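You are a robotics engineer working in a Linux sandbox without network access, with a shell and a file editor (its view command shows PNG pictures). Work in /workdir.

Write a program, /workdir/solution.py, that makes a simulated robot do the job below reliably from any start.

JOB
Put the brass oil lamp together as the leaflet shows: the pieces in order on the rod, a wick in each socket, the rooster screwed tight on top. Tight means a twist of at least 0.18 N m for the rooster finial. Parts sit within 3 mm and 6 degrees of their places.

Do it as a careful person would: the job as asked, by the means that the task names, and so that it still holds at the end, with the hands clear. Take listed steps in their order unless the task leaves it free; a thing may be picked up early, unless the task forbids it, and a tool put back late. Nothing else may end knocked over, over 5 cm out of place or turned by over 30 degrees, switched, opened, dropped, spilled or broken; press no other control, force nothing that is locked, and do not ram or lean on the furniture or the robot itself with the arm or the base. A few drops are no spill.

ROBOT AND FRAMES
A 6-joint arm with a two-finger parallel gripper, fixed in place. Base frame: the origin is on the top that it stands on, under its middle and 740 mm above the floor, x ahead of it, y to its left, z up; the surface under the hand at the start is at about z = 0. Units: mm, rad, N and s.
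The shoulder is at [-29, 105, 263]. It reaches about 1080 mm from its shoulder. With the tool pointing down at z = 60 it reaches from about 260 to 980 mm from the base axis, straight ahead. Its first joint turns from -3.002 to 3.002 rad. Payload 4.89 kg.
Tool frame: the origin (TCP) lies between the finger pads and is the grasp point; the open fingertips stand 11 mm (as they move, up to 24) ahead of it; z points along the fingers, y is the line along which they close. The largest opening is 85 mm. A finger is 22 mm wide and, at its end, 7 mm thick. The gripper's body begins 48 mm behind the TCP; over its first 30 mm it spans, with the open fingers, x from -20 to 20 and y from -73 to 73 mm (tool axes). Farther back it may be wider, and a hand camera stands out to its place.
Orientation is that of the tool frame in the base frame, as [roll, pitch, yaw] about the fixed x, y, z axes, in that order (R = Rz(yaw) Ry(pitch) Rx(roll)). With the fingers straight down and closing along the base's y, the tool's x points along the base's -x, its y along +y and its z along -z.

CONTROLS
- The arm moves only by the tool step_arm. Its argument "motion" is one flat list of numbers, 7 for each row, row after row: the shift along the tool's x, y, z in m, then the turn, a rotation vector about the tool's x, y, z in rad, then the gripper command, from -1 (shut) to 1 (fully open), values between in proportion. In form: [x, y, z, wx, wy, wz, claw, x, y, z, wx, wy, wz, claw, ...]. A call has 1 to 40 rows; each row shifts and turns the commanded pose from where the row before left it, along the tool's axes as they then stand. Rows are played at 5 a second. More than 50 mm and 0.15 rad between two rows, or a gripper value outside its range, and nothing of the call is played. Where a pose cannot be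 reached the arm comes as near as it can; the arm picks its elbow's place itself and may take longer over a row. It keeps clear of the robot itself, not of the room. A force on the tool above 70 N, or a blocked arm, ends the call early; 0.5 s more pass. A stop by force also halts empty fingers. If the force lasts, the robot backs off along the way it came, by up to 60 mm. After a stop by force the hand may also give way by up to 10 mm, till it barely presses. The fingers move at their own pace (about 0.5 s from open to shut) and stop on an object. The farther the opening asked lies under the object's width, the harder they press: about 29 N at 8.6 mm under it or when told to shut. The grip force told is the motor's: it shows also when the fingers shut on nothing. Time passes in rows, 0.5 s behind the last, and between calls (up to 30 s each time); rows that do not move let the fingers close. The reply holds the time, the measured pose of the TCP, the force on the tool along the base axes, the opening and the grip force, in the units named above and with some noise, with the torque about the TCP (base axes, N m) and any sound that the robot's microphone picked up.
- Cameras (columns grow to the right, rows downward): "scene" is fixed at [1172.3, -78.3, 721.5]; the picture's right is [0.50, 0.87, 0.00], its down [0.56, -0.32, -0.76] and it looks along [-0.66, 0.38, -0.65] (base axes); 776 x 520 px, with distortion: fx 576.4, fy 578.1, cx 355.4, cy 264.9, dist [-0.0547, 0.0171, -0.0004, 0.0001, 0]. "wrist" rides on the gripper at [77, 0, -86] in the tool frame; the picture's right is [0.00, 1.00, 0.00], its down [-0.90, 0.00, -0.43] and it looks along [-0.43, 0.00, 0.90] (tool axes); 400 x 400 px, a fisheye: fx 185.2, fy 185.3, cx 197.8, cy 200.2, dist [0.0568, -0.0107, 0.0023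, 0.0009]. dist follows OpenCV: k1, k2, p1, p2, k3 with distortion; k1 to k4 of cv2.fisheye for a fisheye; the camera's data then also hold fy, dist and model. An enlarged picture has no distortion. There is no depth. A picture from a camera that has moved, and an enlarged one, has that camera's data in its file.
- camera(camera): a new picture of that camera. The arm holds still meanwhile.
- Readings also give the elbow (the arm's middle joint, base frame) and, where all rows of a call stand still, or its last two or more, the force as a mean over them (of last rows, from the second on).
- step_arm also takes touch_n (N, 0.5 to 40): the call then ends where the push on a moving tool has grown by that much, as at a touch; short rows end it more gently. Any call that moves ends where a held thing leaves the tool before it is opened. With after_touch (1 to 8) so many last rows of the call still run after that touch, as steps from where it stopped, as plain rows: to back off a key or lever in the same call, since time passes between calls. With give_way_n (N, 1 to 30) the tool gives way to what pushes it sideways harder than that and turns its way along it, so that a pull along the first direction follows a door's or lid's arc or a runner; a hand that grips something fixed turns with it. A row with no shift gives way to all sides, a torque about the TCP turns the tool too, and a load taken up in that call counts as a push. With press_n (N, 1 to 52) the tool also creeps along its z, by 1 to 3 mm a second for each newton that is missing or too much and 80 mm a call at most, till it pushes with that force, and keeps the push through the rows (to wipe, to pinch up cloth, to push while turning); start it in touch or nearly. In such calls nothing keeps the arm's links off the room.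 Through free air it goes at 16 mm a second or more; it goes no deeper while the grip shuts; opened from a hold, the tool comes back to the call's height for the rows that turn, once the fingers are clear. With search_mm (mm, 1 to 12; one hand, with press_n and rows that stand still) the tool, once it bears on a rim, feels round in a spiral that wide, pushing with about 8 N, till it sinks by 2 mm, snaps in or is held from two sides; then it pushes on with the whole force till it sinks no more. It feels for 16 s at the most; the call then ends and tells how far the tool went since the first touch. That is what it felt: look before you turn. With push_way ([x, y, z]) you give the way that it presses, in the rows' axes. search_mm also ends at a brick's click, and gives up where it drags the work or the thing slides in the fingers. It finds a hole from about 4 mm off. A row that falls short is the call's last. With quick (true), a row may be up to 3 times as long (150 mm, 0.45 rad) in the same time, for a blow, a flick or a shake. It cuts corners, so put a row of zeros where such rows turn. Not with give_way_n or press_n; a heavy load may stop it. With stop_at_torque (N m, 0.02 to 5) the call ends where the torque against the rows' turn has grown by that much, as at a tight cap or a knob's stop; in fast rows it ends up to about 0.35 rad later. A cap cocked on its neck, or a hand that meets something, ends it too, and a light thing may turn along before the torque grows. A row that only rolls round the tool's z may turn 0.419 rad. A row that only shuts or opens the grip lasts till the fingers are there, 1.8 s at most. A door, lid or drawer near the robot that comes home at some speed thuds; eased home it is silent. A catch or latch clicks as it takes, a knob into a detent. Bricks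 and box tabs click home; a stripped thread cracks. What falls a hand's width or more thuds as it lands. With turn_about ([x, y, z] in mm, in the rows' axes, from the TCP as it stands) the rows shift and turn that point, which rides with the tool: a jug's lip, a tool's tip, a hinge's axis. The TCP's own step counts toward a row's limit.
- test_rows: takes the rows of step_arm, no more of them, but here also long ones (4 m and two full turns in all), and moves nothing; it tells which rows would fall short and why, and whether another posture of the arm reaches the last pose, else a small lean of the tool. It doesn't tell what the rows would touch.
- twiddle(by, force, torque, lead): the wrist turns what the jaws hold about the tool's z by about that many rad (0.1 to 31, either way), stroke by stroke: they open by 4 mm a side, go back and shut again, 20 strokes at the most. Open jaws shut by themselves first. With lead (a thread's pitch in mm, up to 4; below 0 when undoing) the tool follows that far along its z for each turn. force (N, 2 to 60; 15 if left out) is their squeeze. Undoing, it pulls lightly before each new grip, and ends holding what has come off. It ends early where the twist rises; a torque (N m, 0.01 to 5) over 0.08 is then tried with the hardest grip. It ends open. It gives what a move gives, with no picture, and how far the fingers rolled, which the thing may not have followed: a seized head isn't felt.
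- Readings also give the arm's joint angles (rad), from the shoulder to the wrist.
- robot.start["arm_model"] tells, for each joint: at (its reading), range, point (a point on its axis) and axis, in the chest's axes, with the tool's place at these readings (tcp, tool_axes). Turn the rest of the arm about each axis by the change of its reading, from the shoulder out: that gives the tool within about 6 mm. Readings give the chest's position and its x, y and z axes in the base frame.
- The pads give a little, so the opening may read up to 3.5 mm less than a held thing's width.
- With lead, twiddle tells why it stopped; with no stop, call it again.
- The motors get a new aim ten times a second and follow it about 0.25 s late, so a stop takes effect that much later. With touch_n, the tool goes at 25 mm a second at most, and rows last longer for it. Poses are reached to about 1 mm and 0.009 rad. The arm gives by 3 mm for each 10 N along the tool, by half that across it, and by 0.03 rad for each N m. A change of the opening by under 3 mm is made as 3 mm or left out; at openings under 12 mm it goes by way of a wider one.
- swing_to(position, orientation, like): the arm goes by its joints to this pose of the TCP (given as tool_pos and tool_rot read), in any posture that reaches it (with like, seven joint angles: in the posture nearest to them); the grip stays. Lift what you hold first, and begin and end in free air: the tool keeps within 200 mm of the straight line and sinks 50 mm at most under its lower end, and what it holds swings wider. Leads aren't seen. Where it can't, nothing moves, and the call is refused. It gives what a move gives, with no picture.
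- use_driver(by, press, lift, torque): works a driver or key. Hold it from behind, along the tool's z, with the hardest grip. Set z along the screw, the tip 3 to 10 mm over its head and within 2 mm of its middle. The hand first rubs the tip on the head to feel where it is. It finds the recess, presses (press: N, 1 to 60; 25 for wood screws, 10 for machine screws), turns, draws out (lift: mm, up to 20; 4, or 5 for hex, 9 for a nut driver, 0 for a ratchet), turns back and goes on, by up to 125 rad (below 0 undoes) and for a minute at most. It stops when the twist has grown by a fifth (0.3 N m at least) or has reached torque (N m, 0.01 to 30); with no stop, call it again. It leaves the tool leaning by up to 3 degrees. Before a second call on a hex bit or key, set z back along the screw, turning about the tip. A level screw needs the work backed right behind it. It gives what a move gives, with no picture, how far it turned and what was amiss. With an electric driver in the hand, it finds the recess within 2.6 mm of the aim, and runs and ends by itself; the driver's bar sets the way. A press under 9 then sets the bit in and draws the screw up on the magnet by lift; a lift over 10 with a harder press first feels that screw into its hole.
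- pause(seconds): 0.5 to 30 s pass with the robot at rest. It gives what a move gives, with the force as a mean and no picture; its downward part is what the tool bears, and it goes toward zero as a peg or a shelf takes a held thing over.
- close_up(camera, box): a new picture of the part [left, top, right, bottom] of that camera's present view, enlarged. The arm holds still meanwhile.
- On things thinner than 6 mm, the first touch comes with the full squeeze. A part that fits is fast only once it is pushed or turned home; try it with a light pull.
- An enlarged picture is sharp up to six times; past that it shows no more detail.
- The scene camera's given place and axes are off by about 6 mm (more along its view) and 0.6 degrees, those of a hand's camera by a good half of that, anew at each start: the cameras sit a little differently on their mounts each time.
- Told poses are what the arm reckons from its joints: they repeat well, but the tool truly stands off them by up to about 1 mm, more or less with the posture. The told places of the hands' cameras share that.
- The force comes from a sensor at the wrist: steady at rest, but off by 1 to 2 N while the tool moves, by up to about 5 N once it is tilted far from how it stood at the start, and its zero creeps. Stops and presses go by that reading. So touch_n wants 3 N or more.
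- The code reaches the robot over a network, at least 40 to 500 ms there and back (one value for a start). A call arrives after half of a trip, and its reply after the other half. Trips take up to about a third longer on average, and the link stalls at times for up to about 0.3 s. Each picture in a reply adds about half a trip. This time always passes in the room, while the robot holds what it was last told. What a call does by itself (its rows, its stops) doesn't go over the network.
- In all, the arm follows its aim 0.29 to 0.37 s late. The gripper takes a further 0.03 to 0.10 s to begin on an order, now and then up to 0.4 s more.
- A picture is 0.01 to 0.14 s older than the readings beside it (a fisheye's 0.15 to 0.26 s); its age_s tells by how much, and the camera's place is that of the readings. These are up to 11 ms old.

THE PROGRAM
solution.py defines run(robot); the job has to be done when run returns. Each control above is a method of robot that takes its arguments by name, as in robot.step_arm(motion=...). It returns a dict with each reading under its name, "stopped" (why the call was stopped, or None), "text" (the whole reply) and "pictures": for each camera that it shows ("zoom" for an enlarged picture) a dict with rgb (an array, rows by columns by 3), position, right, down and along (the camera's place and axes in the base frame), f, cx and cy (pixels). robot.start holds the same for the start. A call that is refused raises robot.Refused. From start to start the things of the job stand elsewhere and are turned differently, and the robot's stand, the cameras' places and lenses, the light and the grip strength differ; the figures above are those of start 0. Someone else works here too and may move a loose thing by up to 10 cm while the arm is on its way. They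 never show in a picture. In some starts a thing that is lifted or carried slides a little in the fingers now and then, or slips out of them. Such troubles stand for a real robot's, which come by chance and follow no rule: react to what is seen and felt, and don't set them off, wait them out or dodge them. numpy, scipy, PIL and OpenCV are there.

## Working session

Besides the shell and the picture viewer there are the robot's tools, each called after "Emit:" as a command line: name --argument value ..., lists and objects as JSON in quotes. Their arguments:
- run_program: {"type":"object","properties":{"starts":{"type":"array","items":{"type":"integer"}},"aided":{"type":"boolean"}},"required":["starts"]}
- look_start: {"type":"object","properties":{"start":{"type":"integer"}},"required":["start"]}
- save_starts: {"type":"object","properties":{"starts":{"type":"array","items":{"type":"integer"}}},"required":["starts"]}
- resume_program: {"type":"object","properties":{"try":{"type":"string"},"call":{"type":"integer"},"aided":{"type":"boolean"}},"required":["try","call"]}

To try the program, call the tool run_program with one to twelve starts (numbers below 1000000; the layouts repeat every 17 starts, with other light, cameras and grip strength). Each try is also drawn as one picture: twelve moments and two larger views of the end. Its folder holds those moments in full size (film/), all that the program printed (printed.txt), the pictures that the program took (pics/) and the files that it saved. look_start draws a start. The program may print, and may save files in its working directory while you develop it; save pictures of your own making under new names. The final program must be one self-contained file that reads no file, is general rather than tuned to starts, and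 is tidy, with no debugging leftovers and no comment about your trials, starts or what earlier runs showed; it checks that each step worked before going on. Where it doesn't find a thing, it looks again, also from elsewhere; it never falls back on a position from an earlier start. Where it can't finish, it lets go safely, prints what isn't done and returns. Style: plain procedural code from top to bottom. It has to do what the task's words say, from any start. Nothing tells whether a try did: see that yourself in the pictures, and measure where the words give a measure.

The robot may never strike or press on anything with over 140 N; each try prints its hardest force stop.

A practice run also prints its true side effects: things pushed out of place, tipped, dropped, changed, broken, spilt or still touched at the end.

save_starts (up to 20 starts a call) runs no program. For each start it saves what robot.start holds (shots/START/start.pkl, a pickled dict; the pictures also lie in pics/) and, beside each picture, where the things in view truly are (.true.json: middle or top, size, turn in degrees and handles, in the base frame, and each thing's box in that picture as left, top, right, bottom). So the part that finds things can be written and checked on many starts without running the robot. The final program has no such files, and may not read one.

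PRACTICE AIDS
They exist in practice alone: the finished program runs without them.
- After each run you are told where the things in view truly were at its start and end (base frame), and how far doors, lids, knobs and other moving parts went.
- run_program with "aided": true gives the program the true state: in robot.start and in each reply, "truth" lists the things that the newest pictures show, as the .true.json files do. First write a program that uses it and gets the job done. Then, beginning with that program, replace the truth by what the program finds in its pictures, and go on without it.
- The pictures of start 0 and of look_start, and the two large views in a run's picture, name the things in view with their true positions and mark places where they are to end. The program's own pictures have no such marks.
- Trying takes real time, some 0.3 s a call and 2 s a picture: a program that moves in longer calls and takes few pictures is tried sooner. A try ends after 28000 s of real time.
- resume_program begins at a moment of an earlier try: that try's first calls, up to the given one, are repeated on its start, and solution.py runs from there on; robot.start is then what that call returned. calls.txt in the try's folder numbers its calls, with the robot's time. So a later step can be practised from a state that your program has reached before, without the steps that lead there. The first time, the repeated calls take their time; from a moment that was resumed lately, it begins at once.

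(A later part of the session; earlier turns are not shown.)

Emit:
run_program --starts '[16]' --aided true

```text
start 16: the program ran to its end; ended at 161 s after 80 calls; force stops 0; side effects: none; picture: runs/010_start16/film.png
truly, at the start (base frame, mm): oil lamp foot middle [230.0, 580.0, 119.0], turned 46.0 degrees; tall baluster middle [367.0, 461.0, 24.0], turned -143.0 degrees; flat lamp collar middle [467.0, 452.0, 7.0], turned -169.0 degrees; large oil dish middle [16.0, 379.0, 14.0], turned 25.0 degrees; ball bead middle [301.0, 342.0, 13.0], turned -28.0 degrees; waisted baluster middle [112.0, 527.0, 16.0], turned -75.0 degrees; small oil dish middle [255.0, 922.0, 12.0], turned 140.0 degrees; cone bead middle [178.0, 301.0, 10.0], turned 31.0 degrees; lamp wick middle [60.0, 599.0, 18.0], turned 139.0 degrees; lamp wick middle [42.0, 660.0, 18.0], turned 46.0 degrees; lamp wick middle [212.0, 463.0, 18.0], turned 33.0 degrees; lamp wick middle [329.0, 618.0, 18.0], turned -159.0 degrees; lamp wick middle [541.0, 739.0, 18.0], turned -142.0 degrees; rooster finial middle [363.0, 766.0, 10.0], turned 176.0 degrees; lamp leaflet middle [-258.0, 496.0, 133.0], turned 39.0 degrees
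truly, at the end (base frame, mm): oil lamp foot middle [230.0, 580.0, 119.0], turned 46.0 degrees; tall baluster middle [230.0, 580.0, 64.0], turned -101.0 degrees; flat lamp collar middle [230.0, 579.0, 95.0], turned -149.0 degrees; large oil dish middle [16.0, 379.0, 14.0], turned 25.0 degrees; ball bead middle [301.0, 342.0, 13.0], turned -28.0 degrees; waisted baluster middle [112.0, 527.0, 16.0], turned -75.0 degrees; small oil dish middle [255.0, 922.0, 12.0], turned 140.0 degrees; cone bead middle [178.0, 301.0, 10.0], turned 31.0 degrees; lamp wick middle [60.0, 599.0, 18.0], turned 139.0 degrees; lamp wick middle [42.0, 660.0, 18.0], turned 46.0 degrees; lamp wick middle [212.0, 463.0, 18.0], turned 33.0 degrees; lamp wick middle [329.0, 618.0, 18.0], turned -159.0 degrees; lamp wick middle [541.0, 739.0, 18.0], turned -142.0 degrees; rooster finial middle [363.0, 766.0, 10.0], turned 176.0 degrees; lamp leaflet middle [-258.0, 496.0, 133.0], turned 39.0 degrees
True [ 2.46 -0.03  3.61] [ 0.19  0.   -0.21]
[11.96  1.97  0.  ]
mounted tall baluster 95.0
mounted flat collar 156.1
TROUBLE there is no free way for the arm
```

```bash
cd /workdir; ls; wc -l src/*.py exp/*.py; cat src/a_head.py src/b_geom.py src/c_shapes.py
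```

```text
__pycache__
base0.py
build.sh
cal1.py
cal2.py
cal3.py
cal4.py
cal5.py
cal6.py
calib.py
exp
kin.py
mont.py
off16.npy
pics
rect.py
runs
shots
solution.py
src
start0
t1.py
t2.py
t3.py
t4.py
v
   39 src/a_head.py
   98 src/b_geom.py
   92 src/c_shapes.py
   87 src/d_cam.py
  123 src/e_fit.py
  185 src/f_move.py
  192 src/g_look.py
  126 src/h_pick.py
  181 src/i_build.py
   13 src/z_run.py
   35 exp/dev.py
   46 exp/gather.py
   12 exp/r1.py
    9 exp/rec.py
    7 exp/sv.py
 1245 total
"""Assemble the brass oil lamp: pieces on the rod, wicks in the sockets, rooster screwed on top.

Lengths are in mm and angles in rad.  A pose of the hand is [x, y, z, azimuth, tilt]: the fingers
close along a level line, the hand camera lies toward the azimuth, and a positive tilt leans the
hand that way.  A shape is a list of convex point sets in the frame of its thing.
"""
from types import SimpleNamespace

import cv2
import numpy as np
from scipy.spatial.transform import Rotation

UP = np.array([0.0, 0.0, 1.0])
FIFTH = 2 * np.pi / 5

# The arm and its stand.
BASE_AXIS = np.array([60.0, 0.0])
SHOULDER_HEIGHT, UPPER_ARM, FOREARM, SIDE_OFFSET, WRIST_LINK, HAND_LENGTH = 263, 425, 392, 134, 100, 242
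JOINT_LOW = np.array([-2.9, -1.55, 0.22, -1.0, 0.35, -2.98])
JOINT_HIGH = np.array([2.9, 1.85, 2.78, 4.2, 2.79, 2.98])
STAND = [(x, y, 55, 105) for x in (-95, 10, 115) for y in (-185, -115, -45, 25, 95)]
STAND += [(60, 0, 80, 330), (-85, -175, 45, 1500)]
FULL_OPENING = 85.0
SHUT = 0.0
TOUCH = 5.0                                  # N of push that end a careful move
HOVER = 12.0                                 # gap between a held piece and the rod's tip while looking
RISES = (120, 70, 35, 16, 0)                 # heights over a grip by which the hand comes down
AZIMUTHS = np.arange(36) * 2 * np.pi / 36

# The map of the wall and the leaflet: half its width, and its cells.
MAP_SPAN, MAP_CELL = 1400, 10

job = SimpleNamespace()


class Trouble(Exception):
    """A step did not work; the text says what was seen or felt."""


# ---------------------------------------------------------------- geometry

def wrap(angle, period=2 * np.pi):
    return (angle + period / 2) % period - period / 2


def heading(azimuth):
    return np.stack([np.cos(azimuth), np.sin(azimuth), 0.0 * azimuth], -1)


def azimuth_of(vector):
    return np.arctan2(vector[..., 1], vector[..., 0])


def turned(rotation_vector):
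    return Rotation.from_rotvec(rotation_vector).as_matrix()


def tool_axes(pose):
    """The tool's axes, as columns, for one pose or many."""
    level, tilt = heading(pose[..., 3]), pose[..., 4:5]
    x = level * np.cos(tilt) - UP * np.sin(tilt)
    z = -level * np.sin(tilt) - UP * np.cos(tilt)
    return np.stack([x, np.cross(z, x), z], -1)


def shifted(pose, shift):
    return np.r_[pose[:3] + shift, pose[3:]]


def fingertip_reach(opening):
    """How far the fingertips stand ahead of the TCP."""
    return np.sqrt(57.0 ** 2 - (opening / 2 - 6.4) ** 2) - 33.0


def pad_corner(opening, side=1):
    """The middle between the pads' front corners on the camera's side (1) or the other (-1)."""
    return np.array([10.5 * side, 0.0, fingertip_reach(opening) - 0.5])


def pose_with(tool_point, place, azimuth, tilt):
    """The pose that brings a point of the tool frame to a place."""
    pose = np.r_[place, azimuth, tilt]
    return shifted(pose, -tool_axes(pose) @ tool_point)


def solve_arm(poses):
    """Joint angles for the poses, and each link's ends, radius and number of covering balls."""
    axes = tool_axes(poses)
    x, z = axes[:, :, 0], axes[:, :, 2]
    wrist = poses[:, :3] - HAND_LENGTH * z
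    out = wrist[:, :2] - BASE_AXIS
    q1 = azimuth_of(out) - np.arcsin(np.minimum(SIDE_OFFSET / np.linalg.norm(out, axis=1), 1))
    ahead = heading(q1)
    side = np.cross(UP, ahead)
    link = np.cross(z, side)
    link /= np.linalg.norm(link, axis=1)[:, None]
    base = np.r_[BASE_AXIS, SHOULDER_HEIGHT]
    knuckle = wrist - WRIST_LINK * link
    far, high = ((knuckle - base) * ahead).sum(1), knuckle[:, 2] - SHOULDER_HEIGHT
    bend = (far ** 2 + high ** 2 - UPPER_ARM ** 2 - FOREARM ** 2) / (2 * UPPER_ARM * FOREARM)
    q3 = np.arccos(np.clip(bend, -1, 1))
    q2 = np.arctan2(far, high) - np.arctan2(FOREARM * np.sin(q3), UPPER_ARM + FOREARM * np.cos(q3))
    q4 = q2 + q3 + np.arctan2(link[:, 2], (link * ahead).sum(1))
    q5 = np.arccos((z * side).sum(1))
    q6 = np.arctan2(-(x * np.cross(z, link)).sum(1), -(x * link).sum(1))
    elbow = base + UPPER_ARM * (ahead * np.sin(q2)[:, None] + UP * np.cos(q2)[:, None])
    links = [(elbow, knuckle - SIDE_OFFSET * side, 50, 11), (knuckle - 150 * side, knuckle, 48, 5),
             (knuckle - 20 * link, wrist, 48, 4), (wrist - 20 * z, wrist + 95 * z, 46, 4),
             ((base + elbow) / 2 + SIDE_OFFSET * side, elbow + SIDE_OFFSET * side, 62, 5)]
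    return np.stack([q1, q2, q3, q4, q5, q6], 1), links


def hand_balls(opening):
    """Balls [x, y, z, radius] in the tool frame that cover the hand; the first 16 are the fingers."""
    half, tip = opening / 2, fingertip_reach(opening)
    balls = [(x, s * (half + 7), tip - back, 7.5) for s in (-1, 1) for x in (-5, 5) for back in (6, 16, 27, 38)]
    for share in np.linspace(0, 1, 4):
        y = (half + 17) * (1 - share) + (44 + half / 3) * share
        balls += [(0, s * y, (tip - 48) * (1 - share) - 78 * share, 19) for s in (-1, 1)]
    balls += [(0, y, -70, 25) for y in (-20, 20)] + [(0, 0, -118, 45)]
    balls += [(-40, y, z, 18) for y in (-8, 8) for z in (-96, -112)] + [(81, 0, -97, 21), (54, 0, -115, 14)]
    return np.array(balls, float)


def robot_balls(poses, opening, load):
    """Middles and radii of balls that cover hand, load and arm, and the joint angles."""
    joints, links = solve_arm(poses)
    hand = np.vstack([hand_balls(opening), load])
    middles = [poses[:, None, :3] + np.einsum('nij,mj->nmi', tool_axes(poses), hand[:, :3])]
    radii = [hand[:, 3]]
    for first, last, radius, count in links:
        share = np.linspace(0, 1, count)[None, :, None]
        middles.append(first[:, None] * (1 - share) + last[:, None] * share)
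        radii.append(np.full(count, radius))
    return np.hstack(middles), np.concatenate(radii), joints


# ---------------------------------------------------------------- the lamp's parts

def ring(radius, height, count=48):
    return radius * heading(np.arange(count) * 2 * np.pi / count) + height * UP


def lathe(*profiles):
    """One convex part for each list of (radius, height)."""
    return [np.vstack([ring(*point) for point in profile]) for profile in profiles]


def five_times(points):
    return [points @ turned(k * FIFTH * UP).T for k in range(5)]


def make_kind(name, solid, lines=(), period=0.0, rests=(np.eye(3),), grip=None):
    """A kind of thing: its shape, the lines on its top, the turn after which it looks the same
    (0 if it is round), the ways it can rest, and its grip as width and height of the pads' corner."""
    points = np.vstack(solid)
    return SimpleNamespace(name=name, solid=solid, lines=list(lines), period=period, rests=list(rests), grip=grip,
                           points=points, height=points[:, 2].max(), brass=True)


def bead(name, grip, *profiles):
    top = profiles[-1][-1]
    return make_kind(name, lathe(*profiles), [ring(*top), ring(BORE, top[1])], grip=grip)


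def dish(name, bowl, spout, height, sockets=()):
    spout = np.array(spout, float)
    solid = lathe(bowl, [(13, 3), (13, height - 1), (12, height)]) + five_times(np.vstack([spout, spout * [1, -1, 1]]))
    return make_kind(name, solid, [ring(12.1, height), ring(BORE, height), *sockets], FIFTH, grip=(26, 8))


def rooster_solid():
    plates = [[(-4, 16), (-4, 25), (2.5, 25), (3.6, 16)],
              [(-4, 24.7), (-13.2, 28.7), (-18, 37.9), (-1.2, 42.4), (5.9, 43.5), (14.5, 37.4), (10.6, 29.3), (2.5, 25)],
              [(-18, 37.9), (-18.1, 51.5), (-7.7, 47.8), (-1.2, 42.4)],
              [(-18.1, 51.5), (-20.7, 62.8), (-15.7, 65.9), (-11.1, 63.6), (-7.7, 47.8)],
              [(-18.1, 52.5), (-25.5, 55.8), (-20, 58.6)],
              [(5.9, 43.5), (9.2, 54.5), (16.2, 60.2), (23.8, 58.7), (27.4, 51.6), (21.2, 34.7), (14.5, 37.4)]]
    body = [np.array([(x, y, z) for x, z in plate for y in (-4.6, 4.6)]) for plate in plates]
    return lathe([(12.1, 0), (13, 1.7), (13, 12.4), (7.3, 16.8)]) + body


def pad_lines(opening):
    """The edges of the finger pads that the hand camera sees, in the tool frame."""
    half, tip, lines = opening / 2, fingertip_reach(opening), []
    for side in (-1, 1):
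        face = [(12.05, side * (half + y), tip - z) for y, z in ((1.57, 4.3), (6.6, 4.3), (6.6, 38.4), (1.57, 38.4))]
        edge = [(x, side * half, tip - z) for x, z in ((9.76, 1.06), (-9.76, 1.06), (-9.76, 35))]
        lines += [np.array(face), np.array(edge[:2]), np.array(edge[1:])]
    return lines


BORE, ROD_RADIUS, ROD_TOP = 4.5, 4.0, 239.0
SOCKET, SOCKET_TOP = np.array([42.7, 0.0, 3.0]), 13.0
FOOT = make_kind('lamp foot', lathe([(66, 0), (66, 5), (58.2, 12), (43.6, 19.4)], [(41, 21), (25.6, 27.2)],
                                    [(25.6, 27.2), (16, 35)], [(19.2, 36.6), (19.2, 40)]))
TALL_BALUSTER = bead('tall baluster', (23, 38.5), [(17, 0), (17, 3.6), (13, 7.2)],
                     [(13, 8.7), (21, 19.7), (11.6, 36)], [(11.6, 36), (11.5, 48)])
COLLAR = bead('flat collar', (46, 3.7), [(19.6, 0), (23, 2.2), (23, 10.8), (19.3, 13)])
BALL = bead('ball bead', (34, 5), [(11.2, 0), (16.1, 6), (17.1, 13), (16.1, 20), (11, 26)])
WAISTED_BALUSTER = bead('waisted baluster', (32, 3.7), [(16, 0), (16, 3.7), (9.6, 8.5)], [(9.6, 8.5), (9.6, 23)],
                        [(9.6, 23), (16, 28.3), (16, 32)])
CONE = bead('cone bead', (36, 3.7), [(18, 0), (18.1, 7.9), (9.5, 20)])
LARGE_DISH = dish('large dish', [(50, 0), (64.7, 16.7), (63, 17.4)],
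                  [(75.4, 0.9, 16.7), (73.7, 5.1, 16.8), (63.3, 15.2, 16.8), (49.8, 3.6, 0)], 27,
                  five_times(ring(8.6, SOCKET_TOP, 24) + SOCKET * [1, 1, 0]))
SMALL_DISH = dish('small dish', [(31, 0), (41.5, 13), (40, 13.6)],
                  [(48.3, 0.6, 13), (47.2, 3.3, 13), (40.5, 9.7, 13), (31, 2.3, 0)], 23)
WICK = make_kind('wick', lathe([(5, 0), (6, 1.3), (6, 20.5), (3, 25)]), grip=(12, 13.5))
ROOSTER = make_kind('rooster', rooster_solid(), period=2 * np.pi,
                    rests=[np.eye(3), turned([-1.73, 0, 0]), turned([-1.73, 0, 0]) @ turned(np.pi * UP)])
PIECES = [TALL_BALUSTER, COLLAR, LARGE_DISH, BALL, WAISTED_BALUSTER, SMALL_DISH, CONE]


def placed(parts, place, axes):
    return [place + part @ axes.T for part in parts]


def make_thing(kind, place, axes):
    """A thing where it was seen, with upright cylinders [x, y, radius, top] that cover it."""
    parts = placed(kind.solid, place, axes)
    cylinders = []
    for part in parts:
        middle, radius = cv2.minEnclosingCircle(part[:, :2].astype(np.float32))
        cylinders.append((*middle, radius, part[:, 2].max() + (11 if kind is WICK else 0)))
    return SimpleNamespace(kind=kind, place=place, axes=axes, parts=parts, cylinders=cylinders,
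                           middle=np.vstack(parts).mean(0))
```

```bash
cd /workdir; cat src/d_cam.py src/e_fit.py src/f_move.py
```

```text
# ---------------------------------------------------------------- cameras

def camera_axes(pic):
    return np.column_stack([pic['right'], pic['down'], pic['along']])


def project(pic, points):
    """Pixels of points of the base frame."""
    local = (points - pic['position']) @ camera_axes(pic)
    flat = local[..., :2] / np.maximum(local[..., 2:], 1.0)
    if 'dist' in pic:
        k, r = pic['dist'], np.linalg.norm(flat, axis=-1, keepdims=True) + 1e-9
        if pic['model'] == 'fisheye':
            t = np.arctan(r)
            flat = flat * t * (1 + k[0] * t ** 2 + k[1] * t ** 4 + k[2] * t ** 6 + k[3] * t ** 8) / r
        else:
            r = np.minimum(r, 1.2)
            flat = flat * (1 + k[0] * r ** 2 + k[1] * r ** 4)
    return flat * [pic['f'], pic.get('fy', pic['f'])] + [pic['cx'], pic['cy']]


def on_plane(pic, pixels, height):
    """Where the rays through pixels of a scene picture or a close-up meet a level plane."""
    flat = (pixels - np.array([pic['cx'], pic['cy']])) / [pic['f'], pic.get('fy', pic['f'])]
    if 'dist' in pic:
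        square = (flat ** 2).sum(-1, keepdims=True)
        flat = flat / (1 + pic['dist'][0] * square + pic['dist'][1] * square ** 2)
    ray = flat[..., :1] * pic['right'] + flat[..., 1:] * pic['down'] + pic['along']
    return pic['position'] + ray * (height - pic['position'][2]) / np.minimum(ray[..., 2:], -0.02)


def pixels_per_mm(pic, point):
    return pic['f'] / max((point - pic['position']) @ pic['along'], 40)


def in_picture(pic, pixels, border=0):
    size = np.array(pic['rgb'].shape[1::-1])
    return ((pixels >= border) & (pixels <= size - 1 - border)).all(-1)


def hues(rgb):
    """Red and blue against green, on a log scale: these do not change with the brightness."""
    level = np.log(np.maximum(rgb, 0) + 8)
    return level[..., 0] - level[..., 1], level[..., 2] - level[..., 1]


def disc(radius):
    return cv2.getStructuringElement(cv2.MORPH_ELLIPSE, (2 * int(radius) + 1,) * 2)


def prepared(pic):
    """The picture with masks of what is brass, bare table, pale wall or leaflet, and the rack's wood."""
    rgb = pic['rgb'].astype(np.float32)
    soft = cv2.GaussianBlur(rgb, (0, 0), 1.0)
    red, blue = hues(soft)
    brass = (blue < -0.38) & (blue + 1.2 * red < -0.05)
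    return dict(pic, smooth=cv2.GaussianBlur(rgb, (0, 0), 0.6), brass=brass, bare=(red < -0.06) & ~brass,
                pale=(abs(red - 0.04) < 0.11) & (abs(blue + 0.04) < 0.14) & (soft.sum(2) > 180),
                wood=(red > 0.3) & (blue < -0.2) & ~brass)


def wrist_lens():
    """The hand camera's data where the hand is now."""
    axes = job.axes @ job.wrist_axes
    return dict(position=job.place + job.axes @ job.wrist_place, right=axes[:, 0], down=axes[:, 1], along=axes[:, 2])


def close_up(camera, points, spare=0.0):
    """An enlarged picture that takes in the points, with some mm to spare around them."""
    lens = dict(job.wrist, **wrist_lens()) if camera == 'wrist' else job.scene
    size = np.array(lens['rgb'].shape[1::-1])
    pixels = project(lens, points)
    low, high = pixels.min(0), pixels.max(0)
    rim = spare * lens['f'] / np.linalg.norm(points.mean(0) - lens['position'])
    half = size * np.clip((((high - low) / 2 + rim) / size).max(), 1 / 12, 0.25)
    middle = np.clip((low + high) / 2, half, size - half)
    box = [int(round(v)) for v in (*(middle - half), *(middle + half))]
    pic = job.robot.close_up(camera=camera, box=box)['pictures']['zoom']
    if camera == 'wrist':
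        job.axes = Rotation.from_matrix(camera_axes(pic) @ job.told_axes.T).as_matrix()
        job.place = pic['position'] - job.axes @ job.told_place
        pic.update(wrist_lens())
    else:
        pic['position'] = lens['position']
    return dict(prepared(pic), camera=camera)


# ---------------------------------------------------------------- fitting shapes to pictures

def silhouette(pic, parts):
    mask = np.zeros(pic['rgb'].shape[:2], np.uint8)
    for part in parts:
        pixels = np.clip(project(pic, part), -4000, 4000)
        cv2.fillConvexPoly(mask, cv2.convexHull(np.round(pixels * 16).astype(np.int32)), 1, shift=4)
    return mask


def sample(image, pixels):
    """The image's values at a table of pixels."""
    return cv2.remap(image, pixels.astype(np.float32), None, cv2.INTER_LINEAR, borderMode=cv2.BORDER_REPLICATE)


def trace(pic, loop):
    """Evenly spaced points on a closed line, and its normals in the picture."""
    pixels = project(pic, loop)
    edges = np.roll(pixels, -1, 0) - pixels
    lengths = np.linalg.norm(edges, axis=1) + 1e-9
    ends = np.cumsum(lengths)
    spots = np.arange(ends[-1] % 3 / 2, ends[-1], max(3, ends[-1] / 400))
    k = np.searchsorted(ends, spots)
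    rest = ((ends[k] - spots) / lengths[k])[:, None]
    return loop[k] * rest + np.roll(loop, -1, 0)[k] * (1 - rest), edges[k, ::-1] * [1, -1] / lengths[k, None]


def outline(pic, parts):
    """Points on the outline of the parts as the picture sees them, and its outward normals."""
    hulls = [part[cv2.convexHull(project(pic, part).astype(np.float32), returnPoints=False)[:, 0]] for part in parts]
    points, normals = (np.vstack(column) for column in zip(*(trace(pic, hull) for hull in hulls)))
    free = sample(silhouette(pic, parts), (project(pic, points) + 1.6 * normals)[None])[0] == 0
    return points[free], normals[free]


def find_edges(image, pixels, normals, reach, brass):
    """How far along each normal the best edge lies, and how clear it is, from 0 to 1."""
    steps = np.arange(-reach - 2, reach + 2.1, 0.5)
    along = normals[:, ::-1] * [1, -1]
    lines = pixels[:, None] + steps[None, :, None] * normals[:, None]
    colours = sum(sample(image, lines + side * along[:, None]) for side in (-1, 0, 1)) / 3
    change = np.linalg.norm(colours[:, 5:-3] - colours[:, 3:-5], axis=2)
    contrast = change / (change + 0.06 * colours[:, 4:-4].sum(2) + 3)
    score = contrast * np.exp(-0.4 * (steps[4:-4] / reach) ** 2)
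    if brass:
        blue = hues(colours)[1]
        score *= 0.2 + 0.8 * np.clip((blue[:, 8:] - blue[:, :-8]) / 0.3, 0, 1)
    peak = (change[:, 1:-1] >= change[:, 2:]) & (change[:, 1:-1] >= change[:, :-2])
    score = score[:, 1:-1] * peak
    rows, best = np.arange(len(pixels)), score.argmax(1)
    before, at, after = (change[rows, best + k] for k in range(3))
    between = 0.25 * (before - after) / np.minimum(before - 2 * at + after, -1e-6)
    return steps[5:-5][best] + np.clip(between, -0.25, 0.25), np.clip(score[rows, best] / 0.3, 0, 1)


def visible_edges(pic, kind, place, axes):
    """The edges of a thing that the picture can show: points, normals, and whether brass ends there."""
    edges = [(*outline(pic, placed(kind.solid, place, axes)), True)] if kind.solid else []
    eye = axes.T @ (pic['position'] - place)
    lines = [line for line in kind.lines if not kind.solid or eye[2] - line[0, 2] > 0.1 * np.linalg.norm(eye)]
    edges += [(*trace(pic, line), False) for line in placed(lines, place, axes)]
    inside = [in_picture(pic, project(pic, points), 3) for points, _, _ in edges]
    return [(points[k], normals[k], brass) for (points, normals, brass), k in zip(edges, inside) if k.any()]


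def freedom_of(shifts=(), turns=()):
    return np.array([np.r_[shift, 0, 0, 0] for shift in shifts] + [np.r_[0, 0, 0, turn] for turn in turns])


def fit(pic, kind, place, axes, freedom, slack=3.0):
    """Move a shape onto the edges in a picture, which lie up to slack mm off at first.

    Each row of freedom is a shift and a turn in the base frame by which the thing may well be off.
    Gives the place, the axes, and the share of the shape's edges that then lie on a clear edge.
    """
    image = pic['smooth']
    start_place, start_axes, amounts, share = place, axes, np.zeros(len(freedom)), 0.0
    for reach in np.round(np.geomspace(max(slack * pixels_per_mm(pic, place), 3), 1.6, 6)):
        slopes, offsets, weights = [], [], []
        for points, normals, brass in visible_edges(pic, kind, place, axes):
            pixels = project(pic, points)
            offset, weight = find_edges(image, pixels, normals, reach, brass)
            moves = freedom[:, None, :3] + np.cross(freedom[:, None, 3:], points - place)
            slopes.append(((project(pic, points + 0.01 * moves) - pixels) * normals).sum(2).T / 0.01)
            offsets.append(offset)
            weights.append(weight)
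        if not slopes:
            return place, axes, 0.0
        slope, offset, weight = np.vstack(slopes), np.concatenate(offsets), np.concatenate(weights)
        step = np.zeros(len(freedom))
        for scale in (reach, reach / 2, reach / 4, reach / 4):
            trust = 0.3 * weight / (1 + ((offset - slope @ step) / max(scale, 1)) ** 2) ** 2
            normal = slope.T @ (slope * trust[:, None]) + np.eye(len(freedom))
            step = np.linalg.solve(normal, slope.T @ (trust * offset) - amounts)
        amounts += step
        change = amounts @ freedom
        place, axes = start_place + change[:3], turned(change[3:]) @ start_axes
        share = np.mean((np.abs(offset - slope @ step) < 1.0) * np.clip(2 * weight - 0.2, 0, 1))
    return place, axes, share


def match(pic, evidence, kind, place, axes, span):
    """Slide a shape's silhouette by up to span over evidence that is 1 on brass and -1 off it.

    Gives how well it then agrees, in square mm and as a share of its size, and its place.
    """
    parts = placed(kind.solid, place, axes)
    points = np.vstack(parts)
    middle, pixels = points.mean(0), project(pic, points)
    scale = pixels_per_mm(pic, middle)
    rim, pad = int(3 * scale) + 1, int(span * scale) + 1
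    corner = np.floor(pixels.min(0)) - rim
    size = np.minimum(np.ceil(pixels.max(0) - corner) + rim, 1200).astype(int)
    canvas = dict(pic, cx=pic['cx'] - corner[0], cy=pic['cy'] - corner[1], rgb=np.empty((size[1], size[0], 0)))
    inside = silhouette(canvas, parts).astype(np.float32)
    template = 1.6 * inside - 0.6 * cv2.dilate(inside, disc(rim))
    shift = np.array([[1, 0, pad - corner[0]], [0, 1, pad - corner[1]]])
    window = cv2.warpAffine(evidence, shift, tuple(size + 2 * pad), flags=cv2.INTER_NEAREST)
    _, best, _, spot = cv2.minMaxLoc(cv2.matchTemplate(window, template, cv2.TM_CCORR))
    moved = on_plane(pic, project(pic, middle) + spot - pad, middle[2]) - middle
    return best / scale ** 2, best / np.abs(template).sum(), place + moved


# ---------------------------------------------------------------- planning

def obstacles(ignore=None):
    """Upright cylinders [x, y, radius, top] round all that stands in the hand's way."""
    cylinders = STAND + job.rack
    for thing in job.things:
        if thing is not ignore:
            cylinders = cylinders + thing.cylinders
            if thing.kind is job.lamp_kind:
                cylinders.append((*thing.place[:2], ROD_RADIUS + 1, ROD_TOP + 1))
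    return cylinders


def load_balls():
    """Balls in the tool frame that cover what the hand holds."""
    if job.held is None:
        return np.empty((0, 4))
    points = np.vstack(job.held.parts)
    points = points[np.unique(np.round(points / 18), axis=0, return_index=True)[1]]
    return np.column_stack([points, np.full(len(points), 4.0)])


def gaps(poses, opening, cylinders):
    """For each pose, the gaps of the robot's balls to things, wall and table; very negative out of reach."""
    middles, radii, joints = robot_balls(poses, opening, load_balls())
    to_things = np.full(middles.shape[:2], 500.0)
    for x, y, radius, top in cylinders:
        across, over = np.hypot(middles[..., 0] - x, middles[..., 1] - y) - radius, middles[..., 2] - top
        gap = np.where((across > 0) & (over > 0), np.hypot(across, over), np.maximum(across, over))
        to_things = np.minimum(to_things, gap)
    to_table = (middles[..., 2] - radii)[:, 16:len(hand_balls(opening))] + 8
    reached = ((joints > JOINT_LOW) & (joints < JOINT_HIGH)).all(1)
    return np.where(reached[:, None], np.hstack([to_things - radii, wall_gap(middles) - radii, to_table]), -500.0)


def wall_gap(points):
    cell = np.clip((points[..., :2] + MAP_SPAN) / MAP_CELL, 0, len(job.wall_gap) - 1).astype(int)
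    return job.wall_gap[cell[..., 0], cell[..., 1]]


def merits(options, opening, cylinders):
    """For each list of poses, the room that it leaves, less a little for an awkward turn of the wrist."""
    options = np.array(options)
    room = gaps(options.reshape(-1, 5), opening, cylinders).min(1).reshape(options.shape[:2]).min(1)
    awkward = np.abs(wrap(options[:, 0, 3] - azimuth_of(BASE_AXIS - options[:, 0, :2])))
    return np.minimum(room, 20) + np.clip(room - 20, 0, 40) / 10 - awkward


def choose(options, opening, cylinders, purpose):
    """The best of several lists of poses."""
    merit = merits(options, opening, cylinders)
    if merit.max() < -2:
        raise Trouble(f'the hand has no room to {purpose}')
    return np.array(options[merit.argmax()])


def to_polar(pose):
    """Distance and bearing from the first joint's axis, height, the wrist's turn and the tilt."""
    out = pose[:2] - BASE_AXIS
    bearing, first_joint = azimuth_of(out), solve_arm(pose[None])[0][0, 0]
    turn = wrap(pose[3] - first_joint - np.pi) + wrap(first_joint - bearing)
    return np.array([np.linalg.norm(out), bearing, pose[2], turn, pose[4]])


def sweep(corners):
    """Closely spaced poses along a way given by polar corners."""
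    points = [corners[0][None]]
    for a, b in zip(corners, corners[1:]):
        step = b - a
        length = np.linalg.norm([step[0], max(a[0], b[0]) * step[1], step[2]])
        count = int(np.ceil(max(length / 36, np.hypot(step[1] + step[3], step[4]) / 0.12) - 1e-6))
        points.append(np.linspace(a, b, 2 * count + 1)[1:])
    far, bearing, height, turn, tilt = np.vstack(points).T
    return np.column_stack([BASE_AXIS + far[:, None] * heading(bearing)[:, :2], height, bearing + np.pi + turn, tilt])


def ways_between(first, last):
    """Lists of polar corners: up, across and down, straight or by a detour, the shortest first."""
    chance = np.random.default_rng(0)
    ways = []
    for height in (0, 90, 140, 200, 290, 350, 420):
        leave, arrive = first.copy(), last.copy()
        leave[2], arrive[2] = max(first[2], height), max(last[2], height)
        ways.append([first, leave, arrive, last])
        for detour in range(36):
            shares = np.sort(chance.choice([0, 0, 0.5, 1, 1], (1 + detour % 2, 5)), 0)
            vias = leave + (arrive - leave) * shares
            if detour > 8:
                vias[:, 0] = chance.choice([300, 380, 460, 560, 680, 800])
                vias[:, 1] += chance.normal(0, 0.15)
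            ways.append([first, leave, *vias, arrive, last])
    return sorted(ways, key=lambda way: np.linalg.norm(np.diff(way, axis=0) * [1, 500, 1.3, 150, 150], axis=1).sum())


def find_way(start, goal, opening):
    """Poses along a short, low way that keeps clear of everything, or None."""
    cylinders = obstacles()
    start_gap, goal_gap = gaps(np.array([start, goal]), opening, cylinders)
    ways = ways_between(to_polar(start), to_polar(goal))
    for margin in (28, 14):
        for corners in ways:
            way = sweep(corners)
            from_start = np.linalg.norm(way[:, :2] - start[:2], axis=1, keepdims=True)
            to_goal = np.linalg.norm(way[:, :2] - goal[:2], axis=1, keepdims=True)
            wanted = np.minimum(margin, np.minimum(start_gap + 0.1 * from_start, goal_gap + 0.1 * to_goal) - 3)
            if all((gaps(way[k::4], opening, cylinders) >= wanted[k::4]).all() for k in range(min(4, len(way)))):
                return way[2::2] if len(way) > 1 else way
    return None


# ---------------------------------------------------------------- moving

def note(reply):
    job.reply = reply
    job.place = np.array(reply['tool_pos'], float)
    job.axes = Rotation.from_euler('xyz', reply['tool_rot']).as_matrix()
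    job.width = reply['gripper_width']


def here():
    """The pose that the hand is in."""
    azimuth = azimuth_of(job.axes[:, 1]) + np.pi / 2
    return np.r_[job.place, azimuth, np.arctan2(-job.axes[:, 2] @ heading(azimuth), -job.axes[2, 2])]


def play(poses, opening=None, rest=2, **stops):
    """Run the hand through the poses, a row each.  Tells whether it got to the last one."""
    job.opening = job.opening if opening is None else opening
    grip = 2 * job.opening / FULL_OPENING - 1
    poses = np.vstack([poses, np.tile(poses[-1], (rest, 1))])
    for first in range(0, len(poses), 40):
        rows = []
        for pose in poses[first:first + 40]:
            axes = tool_axes(pose)
            rows += [*(job.aim_axes.T @ (pose[:3] - job.aim_place) / 1000),
                     *Rotation.from_matrix(job.aim_axes.T @ axes).as_rotvec(), grip]
            job.aim_place, job.aim_axes = pose[:3], axes
        note(job.robot.step_arm(motion=[float(v) for v in rows], **stops))
        astray = (np.linalg.norm(job.place - job.aim_place) > 4
                  or Rotation.from_matrix(job.axes.T @ job.aim_axes).magnitude() > 0.04)
        if job.reply['stopped'] or astray:
            job.aim_place, job.aim_axes = job.place, job.axes
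            return False
    return True


def grip(opening):
    """Move the fingers while the arm holds still."""
    job.opening = min(opening, FULL_OPENING)
    note(job.robot.step_arm(motion=[0.0] * 6 + [float(2 * job.opening / FULL_OPENING - 1)] + [0.0] * 6
                            + [float(2 * job.opening / FULL_OPENING - 1)]))


def line(start, goal, step=36.0):
    change = np.r_[goal[:3] - start[:3], wrap(goal[3] - start[3]), goal[4] - start[4]]
    count = int(max(np.linalg.norm(change[:3]) / step, np.linalg.norm(change[3:]) / 0.12)) + 1
    return np.linspace(start, start + change, count + 1)[1:]


def slide(goal, opening=None, step=36.0, **stops):
    return play(line(here(), goal, step), opening, **stops)


def travel(goal, opening=None):
    """Go to a pose by a way that keeps clear."""
    width = max(job.width, job.opening if opening is None else opening)
    way = find_way(here(), goal, width)
    if way is None:
        raise Trouble('there is no free way for the arm')
    if not play(way, opening):
        raise Trouble(f"the arm did not get where it was sent ({job.reply['stopped']})")


def settle(goal, point, way_in, opening=None, **stops):
    """Come to a pose from a shift away, in stages that take out the arm's error at a point of the tool."""
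    bias = np.zeros(5)
    for share in (1.0, 0.45, 0.15, 0.0):
        stage = shifted(goal, share * way_in)
        if not slide(stage + bias, opening, **stops):
            return None
        bias[4] += stage[4] - here()[4]
        bias[:3] += stage[:3] + tool_axes(stage) @ point - job.place - job.axes @ point
    return bias
```

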